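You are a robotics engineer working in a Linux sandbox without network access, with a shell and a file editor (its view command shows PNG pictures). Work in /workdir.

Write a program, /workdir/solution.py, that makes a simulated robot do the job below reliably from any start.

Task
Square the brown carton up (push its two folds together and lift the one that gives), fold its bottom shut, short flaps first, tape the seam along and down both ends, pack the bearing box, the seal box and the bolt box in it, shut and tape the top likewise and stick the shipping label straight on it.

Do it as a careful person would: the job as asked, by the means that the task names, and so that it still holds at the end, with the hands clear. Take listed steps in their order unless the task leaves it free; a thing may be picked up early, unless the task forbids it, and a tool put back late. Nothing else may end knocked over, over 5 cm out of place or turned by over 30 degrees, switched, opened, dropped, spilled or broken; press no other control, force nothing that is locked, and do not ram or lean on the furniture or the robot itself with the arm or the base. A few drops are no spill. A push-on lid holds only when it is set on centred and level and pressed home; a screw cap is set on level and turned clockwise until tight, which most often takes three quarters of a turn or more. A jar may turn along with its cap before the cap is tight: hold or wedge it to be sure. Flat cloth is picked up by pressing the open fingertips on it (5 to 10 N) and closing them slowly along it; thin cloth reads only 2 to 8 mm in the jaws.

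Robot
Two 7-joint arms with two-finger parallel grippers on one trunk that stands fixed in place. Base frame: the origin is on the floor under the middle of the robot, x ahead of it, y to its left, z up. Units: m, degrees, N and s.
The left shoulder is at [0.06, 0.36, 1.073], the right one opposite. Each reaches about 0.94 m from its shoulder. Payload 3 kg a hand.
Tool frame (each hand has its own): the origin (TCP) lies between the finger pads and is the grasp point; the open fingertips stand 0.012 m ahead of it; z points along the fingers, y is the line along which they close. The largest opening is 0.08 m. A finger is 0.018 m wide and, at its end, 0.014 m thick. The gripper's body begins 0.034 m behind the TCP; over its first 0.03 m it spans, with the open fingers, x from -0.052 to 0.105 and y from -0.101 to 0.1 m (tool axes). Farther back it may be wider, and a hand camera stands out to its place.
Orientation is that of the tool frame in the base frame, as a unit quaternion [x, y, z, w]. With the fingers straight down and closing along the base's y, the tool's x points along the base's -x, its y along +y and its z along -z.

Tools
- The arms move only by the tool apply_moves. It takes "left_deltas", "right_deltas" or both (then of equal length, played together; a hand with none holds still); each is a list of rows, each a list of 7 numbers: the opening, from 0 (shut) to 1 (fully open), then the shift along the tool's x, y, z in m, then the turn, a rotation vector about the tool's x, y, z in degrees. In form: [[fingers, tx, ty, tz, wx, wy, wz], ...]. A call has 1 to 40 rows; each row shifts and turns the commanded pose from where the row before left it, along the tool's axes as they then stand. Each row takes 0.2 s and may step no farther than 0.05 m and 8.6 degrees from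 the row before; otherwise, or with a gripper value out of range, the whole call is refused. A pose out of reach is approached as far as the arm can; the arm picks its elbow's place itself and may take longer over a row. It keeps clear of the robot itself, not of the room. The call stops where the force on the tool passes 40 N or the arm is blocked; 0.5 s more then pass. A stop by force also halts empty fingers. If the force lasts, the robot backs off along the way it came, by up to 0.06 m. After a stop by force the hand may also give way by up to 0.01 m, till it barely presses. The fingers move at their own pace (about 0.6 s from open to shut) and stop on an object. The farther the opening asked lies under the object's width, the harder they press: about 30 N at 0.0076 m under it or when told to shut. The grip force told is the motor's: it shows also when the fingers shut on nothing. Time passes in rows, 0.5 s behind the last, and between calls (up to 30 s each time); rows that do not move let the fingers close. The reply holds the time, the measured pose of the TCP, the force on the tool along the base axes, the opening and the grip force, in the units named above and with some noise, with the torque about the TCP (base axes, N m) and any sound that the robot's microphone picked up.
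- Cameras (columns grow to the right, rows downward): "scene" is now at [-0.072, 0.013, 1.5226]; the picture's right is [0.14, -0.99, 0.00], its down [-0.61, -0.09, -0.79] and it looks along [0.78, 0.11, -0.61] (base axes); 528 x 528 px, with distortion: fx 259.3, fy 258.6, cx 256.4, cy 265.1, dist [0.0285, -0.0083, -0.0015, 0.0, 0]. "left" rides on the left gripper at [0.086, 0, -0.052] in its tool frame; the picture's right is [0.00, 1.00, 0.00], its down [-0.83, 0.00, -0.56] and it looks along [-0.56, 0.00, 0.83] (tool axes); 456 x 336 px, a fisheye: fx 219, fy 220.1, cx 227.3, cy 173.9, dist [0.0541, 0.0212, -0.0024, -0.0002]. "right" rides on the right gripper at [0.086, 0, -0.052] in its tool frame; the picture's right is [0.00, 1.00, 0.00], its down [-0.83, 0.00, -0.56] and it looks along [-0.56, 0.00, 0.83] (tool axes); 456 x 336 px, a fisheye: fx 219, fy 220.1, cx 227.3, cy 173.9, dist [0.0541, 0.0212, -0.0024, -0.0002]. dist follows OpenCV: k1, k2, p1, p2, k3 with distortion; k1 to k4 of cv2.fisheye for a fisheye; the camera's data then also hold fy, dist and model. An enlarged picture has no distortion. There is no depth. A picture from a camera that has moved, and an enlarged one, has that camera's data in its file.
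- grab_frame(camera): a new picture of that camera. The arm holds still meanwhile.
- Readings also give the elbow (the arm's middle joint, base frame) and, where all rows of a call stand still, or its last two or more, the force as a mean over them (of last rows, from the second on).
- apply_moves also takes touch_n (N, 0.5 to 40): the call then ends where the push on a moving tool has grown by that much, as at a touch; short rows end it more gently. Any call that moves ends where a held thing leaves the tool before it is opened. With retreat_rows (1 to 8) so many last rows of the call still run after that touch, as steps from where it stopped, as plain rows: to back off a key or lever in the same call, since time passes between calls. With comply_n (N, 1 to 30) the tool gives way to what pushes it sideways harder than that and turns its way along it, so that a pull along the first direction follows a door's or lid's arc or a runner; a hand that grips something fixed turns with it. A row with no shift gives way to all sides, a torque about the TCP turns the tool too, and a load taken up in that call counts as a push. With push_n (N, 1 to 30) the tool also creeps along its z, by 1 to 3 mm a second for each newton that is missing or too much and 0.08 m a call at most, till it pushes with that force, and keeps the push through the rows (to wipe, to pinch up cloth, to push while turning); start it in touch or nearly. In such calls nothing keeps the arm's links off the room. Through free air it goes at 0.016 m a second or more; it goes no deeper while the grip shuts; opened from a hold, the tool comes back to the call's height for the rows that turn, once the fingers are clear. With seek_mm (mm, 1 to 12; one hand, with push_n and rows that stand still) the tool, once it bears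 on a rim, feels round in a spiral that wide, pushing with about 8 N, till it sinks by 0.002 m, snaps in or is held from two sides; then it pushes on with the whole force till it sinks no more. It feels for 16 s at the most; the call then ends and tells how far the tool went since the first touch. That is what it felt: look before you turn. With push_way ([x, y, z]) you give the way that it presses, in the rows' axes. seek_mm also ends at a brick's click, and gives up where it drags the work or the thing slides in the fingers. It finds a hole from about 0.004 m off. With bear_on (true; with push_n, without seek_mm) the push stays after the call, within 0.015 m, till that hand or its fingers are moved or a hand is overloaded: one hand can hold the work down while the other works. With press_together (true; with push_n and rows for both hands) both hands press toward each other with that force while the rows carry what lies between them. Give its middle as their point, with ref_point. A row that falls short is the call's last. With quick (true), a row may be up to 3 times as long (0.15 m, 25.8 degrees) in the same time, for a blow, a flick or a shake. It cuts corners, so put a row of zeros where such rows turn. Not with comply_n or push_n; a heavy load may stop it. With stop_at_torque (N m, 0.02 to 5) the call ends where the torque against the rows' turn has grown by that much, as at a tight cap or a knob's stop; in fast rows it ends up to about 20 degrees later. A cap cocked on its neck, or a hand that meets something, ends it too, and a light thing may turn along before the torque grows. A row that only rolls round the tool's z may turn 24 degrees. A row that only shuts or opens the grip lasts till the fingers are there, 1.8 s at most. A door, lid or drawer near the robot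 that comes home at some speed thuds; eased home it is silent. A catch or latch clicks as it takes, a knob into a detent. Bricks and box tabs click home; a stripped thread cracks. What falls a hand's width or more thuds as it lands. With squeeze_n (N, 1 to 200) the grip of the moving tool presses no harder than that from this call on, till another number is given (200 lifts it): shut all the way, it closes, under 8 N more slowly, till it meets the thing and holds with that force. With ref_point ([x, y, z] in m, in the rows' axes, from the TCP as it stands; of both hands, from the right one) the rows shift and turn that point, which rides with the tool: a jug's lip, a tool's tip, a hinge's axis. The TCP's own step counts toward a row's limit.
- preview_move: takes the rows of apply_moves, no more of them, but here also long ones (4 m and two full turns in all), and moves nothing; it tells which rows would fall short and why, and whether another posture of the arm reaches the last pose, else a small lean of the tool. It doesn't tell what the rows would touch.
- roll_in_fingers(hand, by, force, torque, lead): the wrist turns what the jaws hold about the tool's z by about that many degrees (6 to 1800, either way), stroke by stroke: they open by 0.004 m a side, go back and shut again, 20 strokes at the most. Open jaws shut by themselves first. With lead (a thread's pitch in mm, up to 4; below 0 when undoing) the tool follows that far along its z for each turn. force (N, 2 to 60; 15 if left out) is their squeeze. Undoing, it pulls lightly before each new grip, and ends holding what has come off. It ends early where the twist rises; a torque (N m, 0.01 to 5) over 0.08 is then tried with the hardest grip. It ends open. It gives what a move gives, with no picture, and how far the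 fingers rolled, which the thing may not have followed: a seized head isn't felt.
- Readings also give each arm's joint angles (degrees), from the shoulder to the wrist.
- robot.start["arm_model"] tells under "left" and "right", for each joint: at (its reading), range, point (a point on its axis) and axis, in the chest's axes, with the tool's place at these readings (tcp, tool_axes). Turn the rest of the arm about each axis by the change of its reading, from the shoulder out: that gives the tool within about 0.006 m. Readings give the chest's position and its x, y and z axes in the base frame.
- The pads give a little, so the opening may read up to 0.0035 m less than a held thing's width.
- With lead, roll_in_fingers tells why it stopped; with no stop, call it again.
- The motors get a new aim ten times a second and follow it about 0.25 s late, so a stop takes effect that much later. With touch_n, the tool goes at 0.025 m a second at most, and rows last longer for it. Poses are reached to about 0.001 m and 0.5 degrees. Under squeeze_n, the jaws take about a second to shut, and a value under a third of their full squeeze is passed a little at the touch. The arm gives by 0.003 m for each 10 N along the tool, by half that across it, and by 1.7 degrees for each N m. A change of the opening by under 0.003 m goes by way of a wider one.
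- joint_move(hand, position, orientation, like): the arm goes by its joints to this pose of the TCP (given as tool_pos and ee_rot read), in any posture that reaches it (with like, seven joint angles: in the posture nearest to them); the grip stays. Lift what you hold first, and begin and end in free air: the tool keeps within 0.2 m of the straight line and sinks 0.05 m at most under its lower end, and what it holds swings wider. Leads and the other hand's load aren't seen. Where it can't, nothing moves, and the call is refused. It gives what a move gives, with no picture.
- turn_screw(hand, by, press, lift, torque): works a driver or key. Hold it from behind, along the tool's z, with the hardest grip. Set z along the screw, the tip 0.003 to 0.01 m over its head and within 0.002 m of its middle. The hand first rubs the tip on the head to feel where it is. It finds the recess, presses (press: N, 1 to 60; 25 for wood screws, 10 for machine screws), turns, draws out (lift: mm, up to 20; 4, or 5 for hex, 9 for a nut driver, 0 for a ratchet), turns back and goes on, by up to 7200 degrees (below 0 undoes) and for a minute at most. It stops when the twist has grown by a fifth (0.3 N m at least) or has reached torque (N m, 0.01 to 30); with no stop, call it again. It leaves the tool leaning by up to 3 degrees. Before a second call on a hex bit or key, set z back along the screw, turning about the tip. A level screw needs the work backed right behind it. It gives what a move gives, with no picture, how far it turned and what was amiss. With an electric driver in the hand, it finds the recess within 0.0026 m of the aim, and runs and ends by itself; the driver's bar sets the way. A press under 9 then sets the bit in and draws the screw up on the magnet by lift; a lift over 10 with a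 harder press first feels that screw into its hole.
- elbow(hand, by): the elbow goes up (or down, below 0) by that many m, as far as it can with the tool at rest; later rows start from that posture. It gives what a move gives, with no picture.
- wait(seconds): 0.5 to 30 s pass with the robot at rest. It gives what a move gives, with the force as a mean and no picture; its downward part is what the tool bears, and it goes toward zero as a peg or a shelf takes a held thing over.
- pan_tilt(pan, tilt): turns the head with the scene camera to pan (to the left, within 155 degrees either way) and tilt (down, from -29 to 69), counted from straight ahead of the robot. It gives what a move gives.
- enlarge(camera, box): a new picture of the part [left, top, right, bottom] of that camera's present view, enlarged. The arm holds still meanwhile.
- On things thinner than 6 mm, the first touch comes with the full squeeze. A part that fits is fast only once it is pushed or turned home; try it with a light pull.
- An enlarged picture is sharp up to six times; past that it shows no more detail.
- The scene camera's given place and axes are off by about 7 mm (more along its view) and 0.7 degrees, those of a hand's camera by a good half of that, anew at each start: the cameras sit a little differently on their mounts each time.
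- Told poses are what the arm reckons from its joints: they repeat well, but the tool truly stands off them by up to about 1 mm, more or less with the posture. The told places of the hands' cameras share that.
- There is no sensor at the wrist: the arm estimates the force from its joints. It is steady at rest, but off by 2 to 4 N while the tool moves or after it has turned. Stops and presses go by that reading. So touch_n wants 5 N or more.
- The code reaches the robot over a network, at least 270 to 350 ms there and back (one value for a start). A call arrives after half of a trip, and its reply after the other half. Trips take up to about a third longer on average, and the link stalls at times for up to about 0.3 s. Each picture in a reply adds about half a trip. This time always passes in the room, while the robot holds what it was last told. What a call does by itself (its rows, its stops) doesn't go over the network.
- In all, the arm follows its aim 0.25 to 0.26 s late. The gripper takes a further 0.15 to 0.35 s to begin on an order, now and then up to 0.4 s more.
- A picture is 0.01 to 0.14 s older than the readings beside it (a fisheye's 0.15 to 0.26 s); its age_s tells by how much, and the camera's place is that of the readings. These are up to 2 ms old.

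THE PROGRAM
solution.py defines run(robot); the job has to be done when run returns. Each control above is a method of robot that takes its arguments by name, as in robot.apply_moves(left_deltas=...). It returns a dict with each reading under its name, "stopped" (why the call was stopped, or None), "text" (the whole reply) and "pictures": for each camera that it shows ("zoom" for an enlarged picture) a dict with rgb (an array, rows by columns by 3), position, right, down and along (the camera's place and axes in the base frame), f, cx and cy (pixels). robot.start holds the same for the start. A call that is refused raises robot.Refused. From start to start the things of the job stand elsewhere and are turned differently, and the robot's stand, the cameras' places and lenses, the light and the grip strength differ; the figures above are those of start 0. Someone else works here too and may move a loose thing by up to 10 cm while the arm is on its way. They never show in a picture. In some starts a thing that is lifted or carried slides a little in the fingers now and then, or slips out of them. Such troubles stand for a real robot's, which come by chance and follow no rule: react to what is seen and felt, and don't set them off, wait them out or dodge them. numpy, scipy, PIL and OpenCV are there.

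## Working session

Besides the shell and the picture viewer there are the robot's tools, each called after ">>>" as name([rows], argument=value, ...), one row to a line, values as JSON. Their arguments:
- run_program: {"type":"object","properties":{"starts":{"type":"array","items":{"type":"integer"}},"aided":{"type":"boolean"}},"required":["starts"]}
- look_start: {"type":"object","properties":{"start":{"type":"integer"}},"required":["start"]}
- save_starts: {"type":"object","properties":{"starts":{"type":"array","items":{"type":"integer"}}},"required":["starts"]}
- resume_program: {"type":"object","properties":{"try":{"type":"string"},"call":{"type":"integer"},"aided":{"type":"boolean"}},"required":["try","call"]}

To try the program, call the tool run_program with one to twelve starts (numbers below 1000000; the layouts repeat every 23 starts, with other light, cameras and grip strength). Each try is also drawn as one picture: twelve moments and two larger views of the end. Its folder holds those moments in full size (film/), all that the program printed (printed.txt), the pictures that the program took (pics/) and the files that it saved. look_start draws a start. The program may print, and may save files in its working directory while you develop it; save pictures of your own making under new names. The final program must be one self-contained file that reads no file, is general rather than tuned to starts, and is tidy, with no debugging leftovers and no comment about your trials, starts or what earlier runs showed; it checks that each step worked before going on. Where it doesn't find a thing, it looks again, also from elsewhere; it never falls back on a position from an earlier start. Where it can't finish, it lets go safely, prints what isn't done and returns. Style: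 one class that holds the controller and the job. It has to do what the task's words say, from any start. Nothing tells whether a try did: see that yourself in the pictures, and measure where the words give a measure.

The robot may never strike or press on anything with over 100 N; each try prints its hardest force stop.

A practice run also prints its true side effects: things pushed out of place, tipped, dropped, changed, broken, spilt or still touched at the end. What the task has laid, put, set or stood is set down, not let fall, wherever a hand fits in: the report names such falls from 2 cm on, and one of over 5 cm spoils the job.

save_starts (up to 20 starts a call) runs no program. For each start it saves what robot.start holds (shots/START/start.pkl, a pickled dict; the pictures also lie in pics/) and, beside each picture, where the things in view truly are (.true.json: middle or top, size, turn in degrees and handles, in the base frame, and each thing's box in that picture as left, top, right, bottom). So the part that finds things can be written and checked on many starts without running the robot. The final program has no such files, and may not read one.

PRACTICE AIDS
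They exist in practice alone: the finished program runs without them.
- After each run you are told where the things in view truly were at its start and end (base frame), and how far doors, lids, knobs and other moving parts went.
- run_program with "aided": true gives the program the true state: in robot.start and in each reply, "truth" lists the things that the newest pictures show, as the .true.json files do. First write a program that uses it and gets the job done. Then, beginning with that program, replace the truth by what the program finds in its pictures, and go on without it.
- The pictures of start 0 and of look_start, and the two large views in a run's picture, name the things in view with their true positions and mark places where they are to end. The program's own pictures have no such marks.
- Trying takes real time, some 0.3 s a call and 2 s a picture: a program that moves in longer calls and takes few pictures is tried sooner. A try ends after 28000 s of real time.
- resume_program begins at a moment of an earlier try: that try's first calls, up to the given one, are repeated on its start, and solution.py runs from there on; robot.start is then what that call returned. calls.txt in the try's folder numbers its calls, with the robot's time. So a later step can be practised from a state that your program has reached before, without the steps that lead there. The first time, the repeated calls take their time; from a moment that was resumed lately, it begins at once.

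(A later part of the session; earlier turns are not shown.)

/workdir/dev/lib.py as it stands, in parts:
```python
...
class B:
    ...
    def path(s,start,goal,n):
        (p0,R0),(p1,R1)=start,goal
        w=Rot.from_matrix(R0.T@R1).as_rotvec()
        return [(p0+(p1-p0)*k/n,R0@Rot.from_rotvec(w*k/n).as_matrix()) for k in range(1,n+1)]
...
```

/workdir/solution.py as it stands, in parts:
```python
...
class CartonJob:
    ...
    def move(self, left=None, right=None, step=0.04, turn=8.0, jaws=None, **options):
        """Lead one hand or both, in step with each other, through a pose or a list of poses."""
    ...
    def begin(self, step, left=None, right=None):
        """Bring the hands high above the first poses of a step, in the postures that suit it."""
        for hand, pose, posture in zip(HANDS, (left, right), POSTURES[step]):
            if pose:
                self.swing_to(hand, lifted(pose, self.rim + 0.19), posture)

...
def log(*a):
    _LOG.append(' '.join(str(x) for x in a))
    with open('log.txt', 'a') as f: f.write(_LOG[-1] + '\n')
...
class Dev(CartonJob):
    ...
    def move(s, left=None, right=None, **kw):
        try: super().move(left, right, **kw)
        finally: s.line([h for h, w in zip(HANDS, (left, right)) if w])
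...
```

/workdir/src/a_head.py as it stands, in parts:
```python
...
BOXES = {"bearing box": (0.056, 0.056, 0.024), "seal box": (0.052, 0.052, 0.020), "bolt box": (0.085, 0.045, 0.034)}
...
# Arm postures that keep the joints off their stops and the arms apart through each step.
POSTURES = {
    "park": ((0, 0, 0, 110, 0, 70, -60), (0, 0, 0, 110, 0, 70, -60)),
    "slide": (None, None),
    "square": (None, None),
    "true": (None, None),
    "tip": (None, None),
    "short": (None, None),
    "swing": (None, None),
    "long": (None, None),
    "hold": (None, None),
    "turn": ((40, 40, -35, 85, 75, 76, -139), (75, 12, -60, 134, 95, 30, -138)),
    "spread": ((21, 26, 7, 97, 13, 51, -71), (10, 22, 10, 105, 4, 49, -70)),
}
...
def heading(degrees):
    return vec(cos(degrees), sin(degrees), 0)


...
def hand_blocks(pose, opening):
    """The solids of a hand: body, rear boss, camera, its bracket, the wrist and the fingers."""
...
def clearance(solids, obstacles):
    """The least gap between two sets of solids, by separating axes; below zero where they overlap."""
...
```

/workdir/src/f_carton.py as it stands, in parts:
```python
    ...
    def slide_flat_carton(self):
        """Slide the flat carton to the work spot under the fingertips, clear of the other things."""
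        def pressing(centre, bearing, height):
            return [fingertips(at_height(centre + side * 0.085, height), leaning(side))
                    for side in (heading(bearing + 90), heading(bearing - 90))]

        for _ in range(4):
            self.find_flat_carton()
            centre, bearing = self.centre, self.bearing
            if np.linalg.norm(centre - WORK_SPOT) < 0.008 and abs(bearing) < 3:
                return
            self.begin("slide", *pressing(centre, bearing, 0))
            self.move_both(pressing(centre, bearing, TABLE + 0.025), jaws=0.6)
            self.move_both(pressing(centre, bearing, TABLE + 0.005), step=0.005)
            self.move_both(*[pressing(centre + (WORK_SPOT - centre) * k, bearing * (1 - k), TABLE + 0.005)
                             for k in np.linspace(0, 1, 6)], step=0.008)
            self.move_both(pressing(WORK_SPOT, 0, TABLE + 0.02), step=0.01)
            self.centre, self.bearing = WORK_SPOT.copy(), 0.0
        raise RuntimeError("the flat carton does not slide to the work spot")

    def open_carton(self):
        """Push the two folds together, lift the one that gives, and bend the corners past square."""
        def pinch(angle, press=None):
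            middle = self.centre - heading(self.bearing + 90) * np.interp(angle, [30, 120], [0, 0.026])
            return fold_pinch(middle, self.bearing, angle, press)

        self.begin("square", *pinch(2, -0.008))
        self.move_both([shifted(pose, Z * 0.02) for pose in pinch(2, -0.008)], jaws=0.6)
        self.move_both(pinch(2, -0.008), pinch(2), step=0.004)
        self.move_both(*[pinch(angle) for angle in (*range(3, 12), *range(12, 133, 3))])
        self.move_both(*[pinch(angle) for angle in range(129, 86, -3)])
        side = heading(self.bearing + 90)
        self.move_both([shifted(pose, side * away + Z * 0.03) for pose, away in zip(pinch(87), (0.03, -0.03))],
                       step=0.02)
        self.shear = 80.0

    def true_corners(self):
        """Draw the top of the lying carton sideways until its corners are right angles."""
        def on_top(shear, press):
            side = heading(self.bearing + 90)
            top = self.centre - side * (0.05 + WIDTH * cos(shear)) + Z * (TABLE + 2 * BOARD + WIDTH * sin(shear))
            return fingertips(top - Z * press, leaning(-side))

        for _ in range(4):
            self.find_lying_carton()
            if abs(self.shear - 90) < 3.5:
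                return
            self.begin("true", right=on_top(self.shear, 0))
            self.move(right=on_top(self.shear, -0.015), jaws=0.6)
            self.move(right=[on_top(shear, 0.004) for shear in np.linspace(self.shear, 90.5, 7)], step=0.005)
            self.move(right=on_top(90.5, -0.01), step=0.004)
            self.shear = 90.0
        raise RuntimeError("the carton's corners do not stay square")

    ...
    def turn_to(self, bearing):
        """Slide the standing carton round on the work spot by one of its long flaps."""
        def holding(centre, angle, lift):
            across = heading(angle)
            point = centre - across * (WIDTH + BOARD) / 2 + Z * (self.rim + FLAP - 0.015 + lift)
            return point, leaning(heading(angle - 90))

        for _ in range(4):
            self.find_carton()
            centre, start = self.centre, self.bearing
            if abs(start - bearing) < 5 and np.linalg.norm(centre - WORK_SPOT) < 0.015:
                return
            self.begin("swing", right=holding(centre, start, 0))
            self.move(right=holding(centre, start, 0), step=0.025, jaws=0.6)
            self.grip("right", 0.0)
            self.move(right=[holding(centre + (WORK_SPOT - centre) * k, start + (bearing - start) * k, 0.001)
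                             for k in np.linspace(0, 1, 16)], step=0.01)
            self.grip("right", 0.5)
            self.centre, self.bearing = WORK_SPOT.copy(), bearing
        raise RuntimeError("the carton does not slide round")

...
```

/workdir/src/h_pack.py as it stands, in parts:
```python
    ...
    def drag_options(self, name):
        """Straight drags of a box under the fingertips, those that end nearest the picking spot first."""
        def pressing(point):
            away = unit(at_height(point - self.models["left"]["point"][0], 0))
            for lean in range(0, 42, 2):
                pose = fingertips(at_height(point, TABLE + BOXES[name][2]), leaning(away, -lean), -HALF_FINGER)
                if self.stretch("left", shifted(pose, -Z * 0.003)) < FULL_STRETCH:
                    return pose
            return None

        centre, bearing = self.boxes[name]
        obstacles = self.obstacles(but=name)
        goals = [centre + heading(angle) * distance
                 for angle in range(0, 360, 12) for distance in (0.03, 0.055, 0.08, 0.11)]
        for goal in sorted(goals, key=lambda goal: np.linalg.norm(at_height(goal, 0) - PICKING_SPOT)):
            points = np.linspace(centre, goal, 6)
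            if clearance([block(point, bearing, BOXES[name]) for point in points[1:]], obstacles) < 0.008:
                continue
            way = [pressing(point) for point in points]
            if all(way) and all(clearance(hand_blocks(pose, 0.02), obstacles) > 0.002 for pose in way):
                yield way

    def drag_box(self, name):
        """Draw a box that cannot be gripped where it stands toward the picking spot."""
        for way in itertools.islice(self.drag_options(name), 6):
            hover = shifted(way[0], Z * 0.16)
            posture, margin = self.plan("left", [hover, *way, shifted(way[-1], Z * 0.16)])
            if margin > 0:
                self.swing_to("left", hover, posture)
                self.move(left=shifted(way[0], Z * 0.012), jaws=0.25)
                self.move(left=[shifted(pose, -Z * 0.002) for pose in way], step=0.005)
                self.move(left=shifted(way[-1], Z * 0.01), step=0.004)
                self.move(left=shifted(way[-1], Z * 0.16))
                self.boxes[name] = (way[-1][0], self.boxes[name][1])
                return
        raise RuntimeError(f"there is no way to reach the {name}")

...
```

```bash
cd /workdir; python3 - <<'P'
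import re
s=open('src/a_head.py').read()
i=s.index('POSTURES = {'); j=s.index('}\n',i)+2
s=s[:i]+'''POSTURES = {
    "park": ((10, 0, 10, 115, 0, 65, -45), (5, 0, 10, 115, 0, 65, -45)),
    "flat": ((8, 16, 13, 93, -4, 72, -67), (-5, 10, 15, 101, -3, 70, -78)),
    "tip": ((60, 7, -40, 118, 80, 35, -143), (91, 26, -93, 122, 91, 65, -151)),
    "short": ((13, 13, 3, 103, 45, 61, -6), (10, 10, -8, 105, 40, 68, -12)),
    "slide": (None, (10, 10, 15, 102, 0, 70, -100)),
    "long": ((14, 37, 28, 64, -16, 83, -76), (10, 10, 10, 119, 20, 35, -62)),
    "hold": ((14, 9, 24, 109, -11, 44, 19), None),
    "turn": ((48, 39, -46, 84, 78, 82, -137), (85, 16, -72, 134, 95, 36, -133)),
    "spread": ((21, 26, 7, 97, 13, 51, -71), (10, 22, 10, 105, 4, 49, -70)),
}
'''+s[j:]
open('src/a_head.py','w').write(s)
s=open('src/f_carton.py').read()
s=s.replace('begin("slide"','begin("flat"').replace('begin("square"','begin("flat"').replace('begin("true"','begin("flat"').replace('begin("swing"','begin("slide"')
open('src/f_carton.py','w').write(s)
s=open('src/h_pack.py').read()
old=s[s.index("            way = [pressing(point) for point in points]"):s.index("    def drag_box")]
s=s.replace(old,'''            for offset in (0, 0.18, -0.18):
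                way = [pressing(point + heading(bearing) * BOXES[name][0] * offset) for point in points]
                if all(way) and all(clearance(hand_blocks(pose, 0.02), obstacles) > 0.002 for pose in way):
                    yield way
                    break

''')
open('src/h_pack.py','w').write(s)
P
cat > dry.sh <<'EOF'
#!/bin/bash
cd /tmp; rm -f log.txt; python3 - "$@" <<'P'
import sys,runpy; sys.path.insert(0,'/workdir/dev'); import dry, numpy as np
G=runpy.run_path('/workdir/solution.py'); Dev=G['Dev']; G=Dev.move.__globals__; r=dry.Dry()
Dev.give=lambda s,h:np.array([0,.01 if h=='left' else -.01,0])
op=Dev.pack_box
def pack(s,n): r.held=G['BOXES'][n][1]; op(s,n); r.held=.022
Dev.pack_box=pack
try: G['run'](r)
finally: print(open('log.txt').read())
P
EOF
chmod +x dry.sh; ./build.py && ./dry.sh | grep -v "^park" | cut -c1-175
```

```text
== 0 bringing the carton to the work spot t=0
== 1 opening the carton t=1.5
open_carton:426      marg L57(j2) R60(j4) q4 97/105 q6 34/30 ely 0.32 gap 269 err 0 | [11,42,9,105,-11,34,-63] [-1,38,10,112,-13,30,-72]
open_carton:427      marg L54(j2) R57(j2) q4 102/110 q6 33/29 ely 0.29 gap 221 err 0 | [14,45,9,102,-11,34,-60] [2,42,10,110,-13,29,-69]
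open_carton:428      marg L54(j2) R57(j2) q4 102/110 q6 33/29 ely 0.32 gap 91 err 0 | [2,38,29,102,10,34,-73] [-4,27,21,112,1,40,-76]
open_carton:429      marg L61(j2) R60(j4) q4 102/112 q6 33/38 ely 0.32 gap 99 err 0 | [3,36,23,105,4,35,-72] [-4,28,17,114,-4,38,-76]
open_carton:431      marg L65(j2) R59(j4) q4 106/114 q6 36/39 ely 0.33 gap 202 err 0 | [-1,31,24,108,6,38,-75] [-7,24,17,115,-3,41,-79]
== 2 squaring its corners t=24.499999999999954
true_corners:447     marg L64(j4) R68(j4) q4 110/97 q6 67/49 ely 0.33 gap 157 err 0 | [12,-4,13,110,6,67,-37] [4,27,18,106,-10,49,-63]
true_corners:448     marg L64(j4) R68(j4) q4 110/104 q6 67/47 ely 0.33 gap 146 err 0 | [12,-4,13,110,6,67,-37] [7,30,18,104,-12,48,-60]
true_corners:449     marg L64(j4) R69(j2) q4 110/103 q6 67/49 ely 0.33 gap 141 err 0 | [12,-4,13,110,6,67,-37] [7,29,18,103,-11,50,-60]
== 3 standing it bottom up t=36.99999999999996
stand_bottom_u:472   marg L29(j7) R31(j7) q4 114/122 q6 36/64 ely 0.28 gap 171 err 0 | [50,41,-32,114,121,48,-180] [59,50,-55,122,122,71,-178]
tip:457              marg L29(j7) R32(j7) q4 112/121 q6 46/69 ely 0.19 gap 155 err 0 | [52,42,-31,112,123,46,-179] [61,50,-54,121,124,69,-177]
tip:460              marg L31(j7) R33(j7) q4 67/70 q6 42/65 ely 0.25 gap 163 err 0 | [27,61,-27,67,74,107,-74] [29,65,-46,70,80,121,-84]
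tip:464              marg L37(j2) R33(j2) q4 67/70 q6 107/121 ely 0.25 gap 227 err 0 | [27,62,-26,67,74,107,-75] [29,66,-45,70,80,121,-85]
tip:465              marg L37(j2) R33(j2) q4 67/70 q6 107/121 ely 0.26 gap 242 err 0 | [26,61,-27,68,73,108,-76] [27,66,-46,70,79,122,-86]
== 4 folding the short bottom flaps t=49.30000000000006
fold_short_fla:527   marg L65(j4) R62(j4) q4 105/108 q6 49/58 ely 0.32 gap 207 err 0 | [13,22,4,109,51,49,-18] [10,19,-5,112,51,58,-27]
fold_short_fla:528   marg L67(j4) R62(j4) q4 103/111 q6 41/49 ely 0.30 gap 44 err 0 | [16,23,6,106,51,48,-14] [12,19,-4,112,52,56,-24]
== 5 folding the long bottom flaps t=61.000000000000185
turn_to:507          marg L64(j4) R61(j4) q4 110/105 q6 67/52 ely 0.33 gap 66 err 0 | [12,-4,13,110,6,67,-37] [16,16,14,113,-5,52,-57]
turn_to:508          marg L64(j4) R61(j4) q4 110/113 q6 67/52 ely 0.33 gap 66 err 0 | [12,-4,13,110,6,67,-37] [16,16,14,113,-5,52,-57]
turn_to:509          marg L64(j4) R59(j4) q4 110/111 q6 67/51 ely 0.33 gap 66 err 0 | [12,-4,13,110,6,67,-37] [5,17,19,111,-7,53,-128]
turn_to:511          marg L64(j4) R63(j4) q4 110/111 q6 67/53 ely 0.33 gap 141 err 0 | [12,-4,13,110,6,67,-37] [5,17,19,111,-7,53,-128]
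fold_long_flap:550   marg L59(j2) R49(j4) q4 69/122 q6 66/32 ely 0.27 gap 47 err 0 | [12,40,27,78,-18,66,-74] [6,7,13,125,39,32,-76]
fold_long_flap:551   marg L56(j2) R49(j4) q4 79/125 q6 61/32 ely 0.27 gap 53 err 0 | [12,43,26,81,-20,61,-74] [6,7,13,125,39,32,-76]
fold_long_flap:553   marg L56(j2) R48(j4) q4 81/117 q6 60/23 ely 0.27 gap -20 err 0 | [12,43,25,81,-20,60,-73] [11,22,15,117,37,23,-73]
fold_long_flap:555   marg L56(j2) R52(j4) q4 81/118 q6 60/20 ely 0.27 gap -9 err 0 | [12,43,25,81,-20,60,-73] [-2,20,27,122,61,20,-99]
fold_long_flap:556   marg L57(j2) R52(j4) q4 74/122 q6 64/20 ely 0.33 gap 18 err 0 | [-5,42,38,79,6,66,-93] [-2,20,27,122,61,20,-99]
fold_long_flap:557   marg L57(j2) R53(j4) q4 79/121 q6 66/20 ely 0.33 gap 111 err 0 | [-5,42,38,79,6,66,-93] [-2,21,27,121,62,20,-100]
fold_long_flap:558   marg L56(j2) R53(j4) q4 79/121 q6 58/20 ely 0.33 gap 0 err 0 | [8,43,31,81,-5,58,-81] [-2,21,27,121,62,20,-100]
fold_long_flap:559   marg L56(j2) R45(j4) q4 81/122 q6 58/21 ely 0.28 gap 3 err 0 | [8,43,31,81,-5,58,-81] [-7,6,24,129,60,31,-97]
fold_long_flap:560   marg L55(j2) R45(j4) q4 80/129 q6 58/31 ely 0.28 gap 62 err 0 | [14,44,26,80,-12,59,-76] [-7,6,24,129,60,31,-97]
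fold_long_flap:561   marg L56(j2) R45(j4) q4 81/129 q6 59/31 ely 0.32 gap 65 err 0 | [-2,42,38,81,6,62,-90] [-7,6,24,129,60,31,-97]
== 6 taping the bottom t=102.20000000000063
    plan right [ 6 25 -7 86  3 81 -2] margin 25 cpu 0.1
    plan right [ 10  25 -14  97   7  59 -16] margin 18 cpu 0.3
take_gun:615         marg L64(j4) R60(j2) q4 110/99 q6 67/42 ely 0.33 gap 326 err 0 | [12,-4,13,110,6,67,-37] [9,39,-11,100,11,42,-18]
take_gun:616         marg L64(j4) R53(j2) q4 110/98 q6 67/37 ely 0.33 gap 316 err 0 | [12,-4,13,110,6,67,-37] [8,46,-10,98,12,37,-19]
take_gun:617         marg L64(j4) R53(j2) q4 110/98 q6 67/37 ely 0.33 gap 316 err 0 | [12,-4,13,110,6,67,-37] [8,46,-10,98,12,37,-19]
take_gun:619         marg L64(j4) R54(j2) q4 110/98 q6 67/37 ely 0.33 gap 316 err 0 | [12,-4,13,110,6,67,-37] [9,35,-12,101,10,46,-18]
take_gun:620         marg L64(j4) R59(j4) q4 110/101 q6 67/46 ely 0.33 gap 329 err 0 | [12,-4,13,110,6,67,-37] [-22,23,20,109,99,69,45]
tape_seam:647        marg L59(j4) R65(j4) q4 112/109 q6 31/69 ely 0.29 gap 143 err 0 | [16,17,21,115,-19,31,25] [-22,23,20,109,99,69,45]
tape_seam:648        marg L56(j6) R65(j4) q4 116/109 q6 23/69 ely 0.29 gap 145 err 0 | [19,23,17,117,-26,23,31] [-22,23,20,109,99,69,45]
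tape_seam:649        marg L56(j6) R11(j7) q4 117/46 q6 23/59 ely 0.27 gap 177 err 0 | [19,23,17,117,-26,23,31] [-7,64,18,57,90,59,97]
tape_seam:650        marg L56(j6) R23(j7) q4 117/59 q6 23/58 ely 0.27 gap 184 err 0 | [19,23,17,117,-26,23,31] [-8,55,20,66,91,58,96]
tape_seam:651        marg L56(j6) R24(j7) q4 117/67 q6 23/55 ely 0.27 gap 32 err 0 | [19,23,17,117,-26,23,31] [-13,17,29,115,114,56,39]
tape_seam:653        marg L48(j2) R50(j5) q4 70/115 q6 26/56 ely 0.40 gap 15 err 0 | [-13,51,49,81,-1,61,-92] [-13,17,29,115,114,56,39]
tape_seam:655        marg L46(j2) R50(j5) q4 82/115 q6 57/56 ely 0.36 gap 103 err 0 | [-11,53,48,83,-2,57,-92] [-13,17,29,115,114,56,39]
tape_seam:657        marg L46(j2) R30(j5) q4 83/113 q6 57/28 ely 0.36 gap 100 err 0 | [-11,53,48,83,-2,57,-92] [-64,29,98,137,134,37,-22]
tape_seam:658        marg L46(j2) R6(j5) q4 83/137 q6 57/37 ely 0.36 gap 139 err 0 | [-11,53,48,83,-2,57,-92] [-66,-19,108,150,158,74,-35]
tape_seam:660        marg L46(j2) R7(j5) q4 83/147 q6 57/56 ely 0.36 gap 132 err 0 | [-11,53,48,83,-2,57,-92] [-65,8,105,148,150,56,-31]
tape_seam:661        marg L46(j2) R13(j5) q4 83/133 q6 57/26 ely 0.36 gap 161 err 0 | [-11,53,48,83,-2,57,-92] [-72,32,113,133,134,26,-28]
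tape_seam:662        marg L48(j2) R30(j5) q4 79/133 q6 61/26 ely 0.37 gap 176 err 0 | [-15,49,49,79,0,65,-92] [-72,32,113,133,134,26,-28]
put_gun_back:627     marg L50(j2) R33(j5) q4 79/99 q6 65/25 ely 0.37 gap 183 err 0 | [-15,49,49,79,0,65,-92] [-19,45,19,99,-21,40,1]
put_gun_back:628     marg L50(j2) R52(j2) q4 79/98 q6 65/38 ely 0.37 gap 330 err 0 | [-15,49,49,79,0,65,-92] [-18,47,18,98,-21,38,1]
put_gun_back:629     marg L50(j2) R52(j2) q4 79/98 q6 65/38 ely 0.37 gap 335 err 0 | [-15,49,49,79,0,65,-92] [-18,47,18,98,-21,38,1]
put_gun_back:630     marg L50(j2) R56(j2) q4 79/98 q6 65/42 ely 0.37 gap 282 err 0 | [-15,49,49,79,0,65,-92] [-23,28,25,98,-14,57,-3]
== 7 turning the carton upright t=188.99999999999827
turn_upright:483     marg L47(j2) R38(j4) q4 86/131 q6 74/10 ely 0.22 gap 184 err 0 | [46,52,-39,88,87,74,-152] [77,37,-59,131,125,46,-151]
turn_upright:484     marg L47(j2) R38(j5) q4 89/117 q6 50/45 ely 0.19 gap 152 err 0 | [58,39,-40,111,104,51,-150] [61,45,-57,118,105,69,-155]
turn_upright:489     marg L37(j2) R35(j2) q4 68/72 q6 51/69 ely 0.23 gap 166 err 0 | [32,62,-32,68,78,107,-78] [31,64,-45,72,79,118,-87]
tip:457              marg L36(j2) R35(j2) q4 67/72 q6 105/117 ely 0.23 gap 167 err 0 | [33,63,-31,67,79,105,-76] [32,64,-45,72,80,117,-86]
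tip:460              marg L32(j7) R31(j7) q4 68/73 q6 41/59 ely 0.23 gap 147 err 0 | [60,40,-37,112,125,45,-177] [64,43,-54,122,123,62,-178]
tip:464              marg L31(j7) R31(j7) q4 112/122 q6 45/63 ely 0.16 gap 141 err 0 | [60,41,-36,112,126,45,-178] [63,45,-53,122,124,63,-178]
tip:465              marg L30(j7) R30(j7) q4 112/122 q6 46/64 ely 0.17 gap 146 err 0 | [59,40,-37,114,125,47,-179] [62,45,-54,123,123,65,-179]
turn_upright:489     marg L30(j7) R30(j7) q4 67/72 q6 47/65 ely 0.24 gap 155 err 0 | [31,64,-30,67,77,105,-78] [30,66,-44,72,79,117,-88]
tip:457              marg L35(j2) R33(j2) q4 66/71 q6 104/115 ely 0.23 gap 167 err 0 | [32,64,-30,66,78,104,-76] [31,66,-43,71,80,115,-86]
tip:460              marg L27(j7) R27(j7) q4 66/72 q6 43/61 ely 0.23 gap 129 err 0 | [57,46,-33,109,130,47,-182] [59,49,-48,119,128,64,-182]
tip:464              marg L27(j7) R27(j7) q4 109/119 q6 47/64 ely 0.15 gap 125 err 0 | [56,48,-33,109,131,47,-182] [59,51,-47,119,129,64,-182]
tip:465              marg L26(j7) R26(j7) q4 109/119 q6 48/65 ely 0.16 gap 129 err 0 | [55,47,-34,111,130,49,-183] [57,51,-48,120,128,67,-183]
== 8 spreading the top flaps t=225.399999999997
spread_long_fl:573   marg L65(j2) R65(j4) q4 94/106 q6 43/41 ely 0.27 gap 28 err 0 | [22,34,7,97,13,43,-71] [7,27,14,109,13,41,-80]
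spread_long_fl:574   marg L65(j2) R61(j4) q4 97/109 q6 37/36 ely 0.28 gap 28 err 0 | [17,34,8,105,16,37,-79] [2,29,13,113,14,36,-88]
spread_long_fl:575   marg L66(j2) R61(j4) q4 100/111 q6 39/38 ely 0.28 gap 88 err 0 | [20,30,7,100,14,44,-73] [4,23,13,111,13,43,-83]
== 9 packing the bearing box t=236.29999999999666
    plan left [ 9 26 -2 81  2 85  7] margin 25 cpu 0.1
    plan left [ 1 27  1 92 -1 85 -1] margin 25 cpu 0.2
pack_box:758         marg L57(j2) R48(j4) q4 94/126 q6 67/57 ely 0.35 gap 442 err 0 | [1,42,1,95,-1,67,0] [4,-8,9,126,8,57,-51]
pack_box:759         marg L53(j2) R48(j4) q4 94/126 q6 64/57 ely 0.35 gap 443 err 0 | [1,46,1,94,-1,64,0] [4,-8,9,126,8,57,-51]
pack_box:760         marg L53(j2) R48(j4) q4 94/126 q6 64/57 ely 0.35 gap 445 err 0 | [1,46,1,94,-1,64,0] [4,-8,9,126,8,57,-51]
pack_box:762         marg L54(j2) R48(j4) q4 94/126 q6 65/57 ely 0.35 gap 444 err 0 | [1,44,1,95,-1,65,0] [4,-8,9,126,8,57,-51]
pack_box:763         marg L46(j4) R48(j4) q4 52/126 q6 69/57 ely 0.35 gap 30 err 0 | [31,53,16,52,-30,94,-45] [4,-8,9,126,8,57,-51]
pack_box:764         marg L32(j2) R48(j4) q4 53/126 q6 78/57 ely 0.19 gap 21 err 0 | [31,67,14,55,-32,78,-39] [4,-8,9,126,8,57,-51]
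pack_box:765         marg L31(j2) R48(j4) q4 54/126 q6 77/57 ely 0.18 gap 110 err 0 | [31,68,14,54,-32,77,-39] [4,-8,9,126,8,57,-51]
pack_box:766         marg L31(j2) R48(j4) q4 54/126 q6 77/57 ely 0.17 gap 118 err 0 | [31,68,14,54,-32,77,-39] [4,-8,9,126,8,57,-51]
pack_box:767         marg L33(j2) R48(j4) q4 52/126 q6 78/57 ely 0.19 gap 21 err 0 | [31,53,16,52,-30,94,-45] [4,-8,9,126,8,57,-51]
== 10 packing the seal box t=258.799999999996
    plan left [ 9 26 -2 81  2 85  7] margin 25 cpu 0.0
    plan left [ 10  20   8 106 -29  64 -60] margin 25 cpu 0.2
pack_box:758         marg L61(j2) R48(j4) q4 106/126 q6 48/57 ely 0.31 gap 273 err 0 | [12,38,5,106,-36,48,-50] [4,-8,9,126,8,57,-51]
pack_box:759         marg L57(j2) R48(j4) q4 104/126 q6 45/57 ely 0.30 gap 301 err 0 | [12,42,4,104,-38,45,-48] [4,-8,9,126,8,57,-51]
pack_box:760         marg L57(j2) R48(j4) q4 104/126 q6 45/57 ely 0.30 gap 314 err 0 | [12,42,4,104,-38,45,-48] [4,-8,9,126,8,57,-51]
pack_box:762         marg L58(j2) R48(j4) q4 105/126 q6 46/57 ely 0.30 gap 305 err 0 | [12,40,4,105,-37,47,-49] [4,-8,9,126,8,57,-51]
pack_box:763         marg L46(j4) R48(j4) q4 52/126 q6 50/57 ely 0.32 gap 30 err 0 | [33,52,13,52,-27,93,-45] [4,-8,9,126,8,57,-51]
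pack_box:764         marg L35(j2) R48(j4) q4 54/126 q6 78/57 ely 0.18 gap 21 err 0 | [33,64,11,56,-29,78,-40] [4,-8,9,126,8,57,-51]
pack_box:765         marg L33(j2) R48(j4) q4 56/126 q6 77/57 ely 0.17 gap 93 err 0 | [33,66,11,56,-29,77,-40] [4,-8,9,126,8,57,-51]
pack_box:766         marg L33(j2) R48(j4) q4 56/126 q6 77/57 ely 0.17 gap 101 err 0 | [33,66,11,56,-29,77,-40] [4,-8,9,126,8,57,-51]
pack_box:767         marg L35(j2) R48(j4) q4 52/126 q6 78/57 ely 0.18 gap 21 err 0 | [33,52,13,52,-27,93,-45] [4,-8,9,126,8,57,-51]
== 11 packing the bolt box t=279.4999999999951
    plan left [ 9 26 -2 81  2 85  7] margin 25 cpu 0.0
    plan left [  13   58    1   57   -1   35 -180] margin 22 cpu 0.1
drag_box:733         marg L24(j2) R48(j4) q4 47/126 q6 27/57 ely 0.29 gap 349 err 0 | [13,75,1,47,-1,27,-180] [4,-8,9,126,8,57,-51]
drag_box:734         marg L21(j2) R48(j4) q4 45/126 q6 27/57 ely 0.29 gap 340 err 0 | [14,65,1,59,-1,57,-179] [4,-8,9,126,8,57,-51]
drag_box:735         marg L30(j7) R48(j4) q4 59/126 q6 57/57 ely 0.28 gap 338 err 0 | [14,63,1,60,-1,57,-179] [4,-8,9,126,8,57,-51]
drag_box:736         marg L29(j7) R48(j4) q4 59/126 q6 60/57 ely 0.28 gap 317 err 0 | [14,51,1,59,-1,70,-180] [4,-8,9,126,8,57,-51]
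    plan left [ 33  29 -34  81  16  87  -1] margin 25 cpu 0.1
    plan left [-3 48 21 65  9 65 94] margin -587 cpu 0.2
    plan left [  17   53   -5   55    4   72 -182] margin 25 cpu 0.1
drag_box:733         marg L27(j7) R48(j4) q4 56/126 q6 59/57 ely 0.28 gap 326 err 0 | [16,65,-4,56,5,59,-182] [4,-8,9,126,8,57,-51]
drag_box:734         marg L27(j7) R48(j4) q4 55/126 q6 47/57 ely 0.27 gap 331 err 0 | [18,54,-4,80,5,47,-182] [4,-8,9,126,8,57,-51]
drag_box:735         marg L27(j7) R48(j4) q4 80/126 q6 47/57 ely 0.27 gap 329 err 0 | [18,52,-4,80,4,48,-182] [4,-8,9,126,8,57,-51]
drag_box:736         marg L27(j7) R48(j4) q4 80/126 q6 51/57 ely 0.28 gap 313 err 0 | [19,39,-5,80,4,61,-182] [4,-8,9,126,8,57,-51]
    plan left [ 36  31 -38  80  18  87  -3] margin 25 cpu 0.1
    plan left [-1 36 14 83 18 59 88] margin -189 cpu 0.2
    plan left [  14   40   -1   78    0   62 -180] margin 25 cpu 0.1
drag_box:733         marg L29(j7) R48(j4) q4 78/126 q6 49/57 ely 0.29 gap 331 err 0 | [14,53,-1,78,1,49,-180] [4,-8,9,126,8,57,-51]
drag_box:734         marg L29(j7) R48(j4) q4 77/126 q6 45/57 ely 0.29 gap 329 err 0 | [16,52,0,82,0,45,-180] [4,-8,9,126,8,57,-51]
drag_box:735         marg L29(j7) R48(j4) q4 83/126 q6 46/57 ely 0.28 gap 327 err 0 | [16,51,0,83,0,46,-180] [4,-8,9,126,8,57,-51]
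drag_box:736         marg L29(j7) R48(j4) q4 82/126 q6 49/57 ely 0.29 gap 303 err 0 | [16,38,0,82,0,60,-180] [4,-8,9,126,8,57,-51]
    plan left [ 33  29 -34  81  16  87  -1] margin 25 cpu 0.1
    plan left [ 0 35 14 86 19 58 89] margin -155 cpu 0.2
    plan left [  10   39    7   80   -5   61 -177] margin 25 cpu 0.1
drag_box:733         marg L32(j7) R48(j4) q4 81/126 q6 48/57 ely 0.30 gap 326 err 0 | [10,52,6,81,-6,48,-177] [4,-8,9,126,8,57,-51]
drag_box:734         marg L32(j7) R48(j4) q4 69/126 q6 47/57 ely 0.30 gap 344 err 0 | [11,60,6,69,-6,52,-177] [4,-8,9,126,8,57,-51]
drag_box:735         marg L32(j7) R48(j4) q4 69/126 q6 52/57 ely 0.29 gap 342 err 0 | [11,58,6,69,-6,53,-177] [4,-8,9,126,8,57,-51]
drag_box:736         marg L31(j7) R48(j4) q4 69/126 q6 55/57 ely 0.30 gap 319 err 0 | [11,46,7,69,-5,66,-178] [4,-8,9,126,8,57,-51]
    plan left [ 29  28 -28  81  13  86   0] margin 25 cpu 0.1
    plan left [-23  54  52  73 -18  63 107] margin -463 cpu 0.4
    plan left [   9   47    8   66   -6   67 -177] margin 25 cpu 0.2
drag_box:733         marg L32(j7) R48(j4) q4 67/126 q6 54/57 ely 0.30 gap 336 err 0 | [10,60,7,67,-7,54,-177] [4,-8,9,126,8,57,-51]
drag_box:734         marg L32(j7) R48(j4) q4 66/126 q6 49/57 ely 0.30 gap 343 err 0 | [10,56,7,76,-8,49,-176] [4,-8,9,126,8,57,-51]
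drag_box:735         marg L33(j7) R48(j4) q4 76/126 q6 49/57 ely 0.30 gap 341 err 0 | [10,55,7,76,-8,50,-176] [4,-8,9,126,8,57,-51]
drag_box:736         marg L32(j7) R48(j4) q4 76/126 q6 52/57 ely 0.30 gap 312 err 0 | [9,42,9,76,-6,63,-177] [4,-8,9,126,8,57,-51]
    plan left [ 21  27 -17  81   9  86   3] margin 25 cpu 0.1
    plan left [ 7 38  5 80 24 62 86] margin -267 cpu 0.2
    plan left [   4   44   15   73  -12   64 -174] margin 25 cpu 0.1
drag_box:733         marg L35(j7) R48(j4) q4 74/126 q6 51/57 ely 0.32 gap 336 err 0 | [5,56,13,74,-14,51,-173] [4,-8,9,126,8,57,-51]
drag_box:734         marg L36(j7) R48(j4) q4 73/126 q6 47/57 ely 0.31 gap 348 err 0 | [5,53,13,82,-15,47,-172] [4,-8,9,126,8,57,-51]
drag_box:735         marg L37(j7) R48(j4) q4 82/126 q6 47/57 ely 0.31 gap 344 err 0 | [5,52,14,82,-15,47,-172] [4,-8,9,126,8,57,-51]
drag_box:736         marg L35(j7) R48(j4) q4 82/126 q6 50/57 ely 0.32 gap 305 err 0 | [3,39,16,82,-12,61,-174] [4,-8,9,126,8,57,-51]
FAILED the bolt box cannot be gripped {'left': array([   3,   39,   16,   82,  -12,   61, -174]), 'right': array([  4,  -8,   9, 126,   8,  57, -51])}
```

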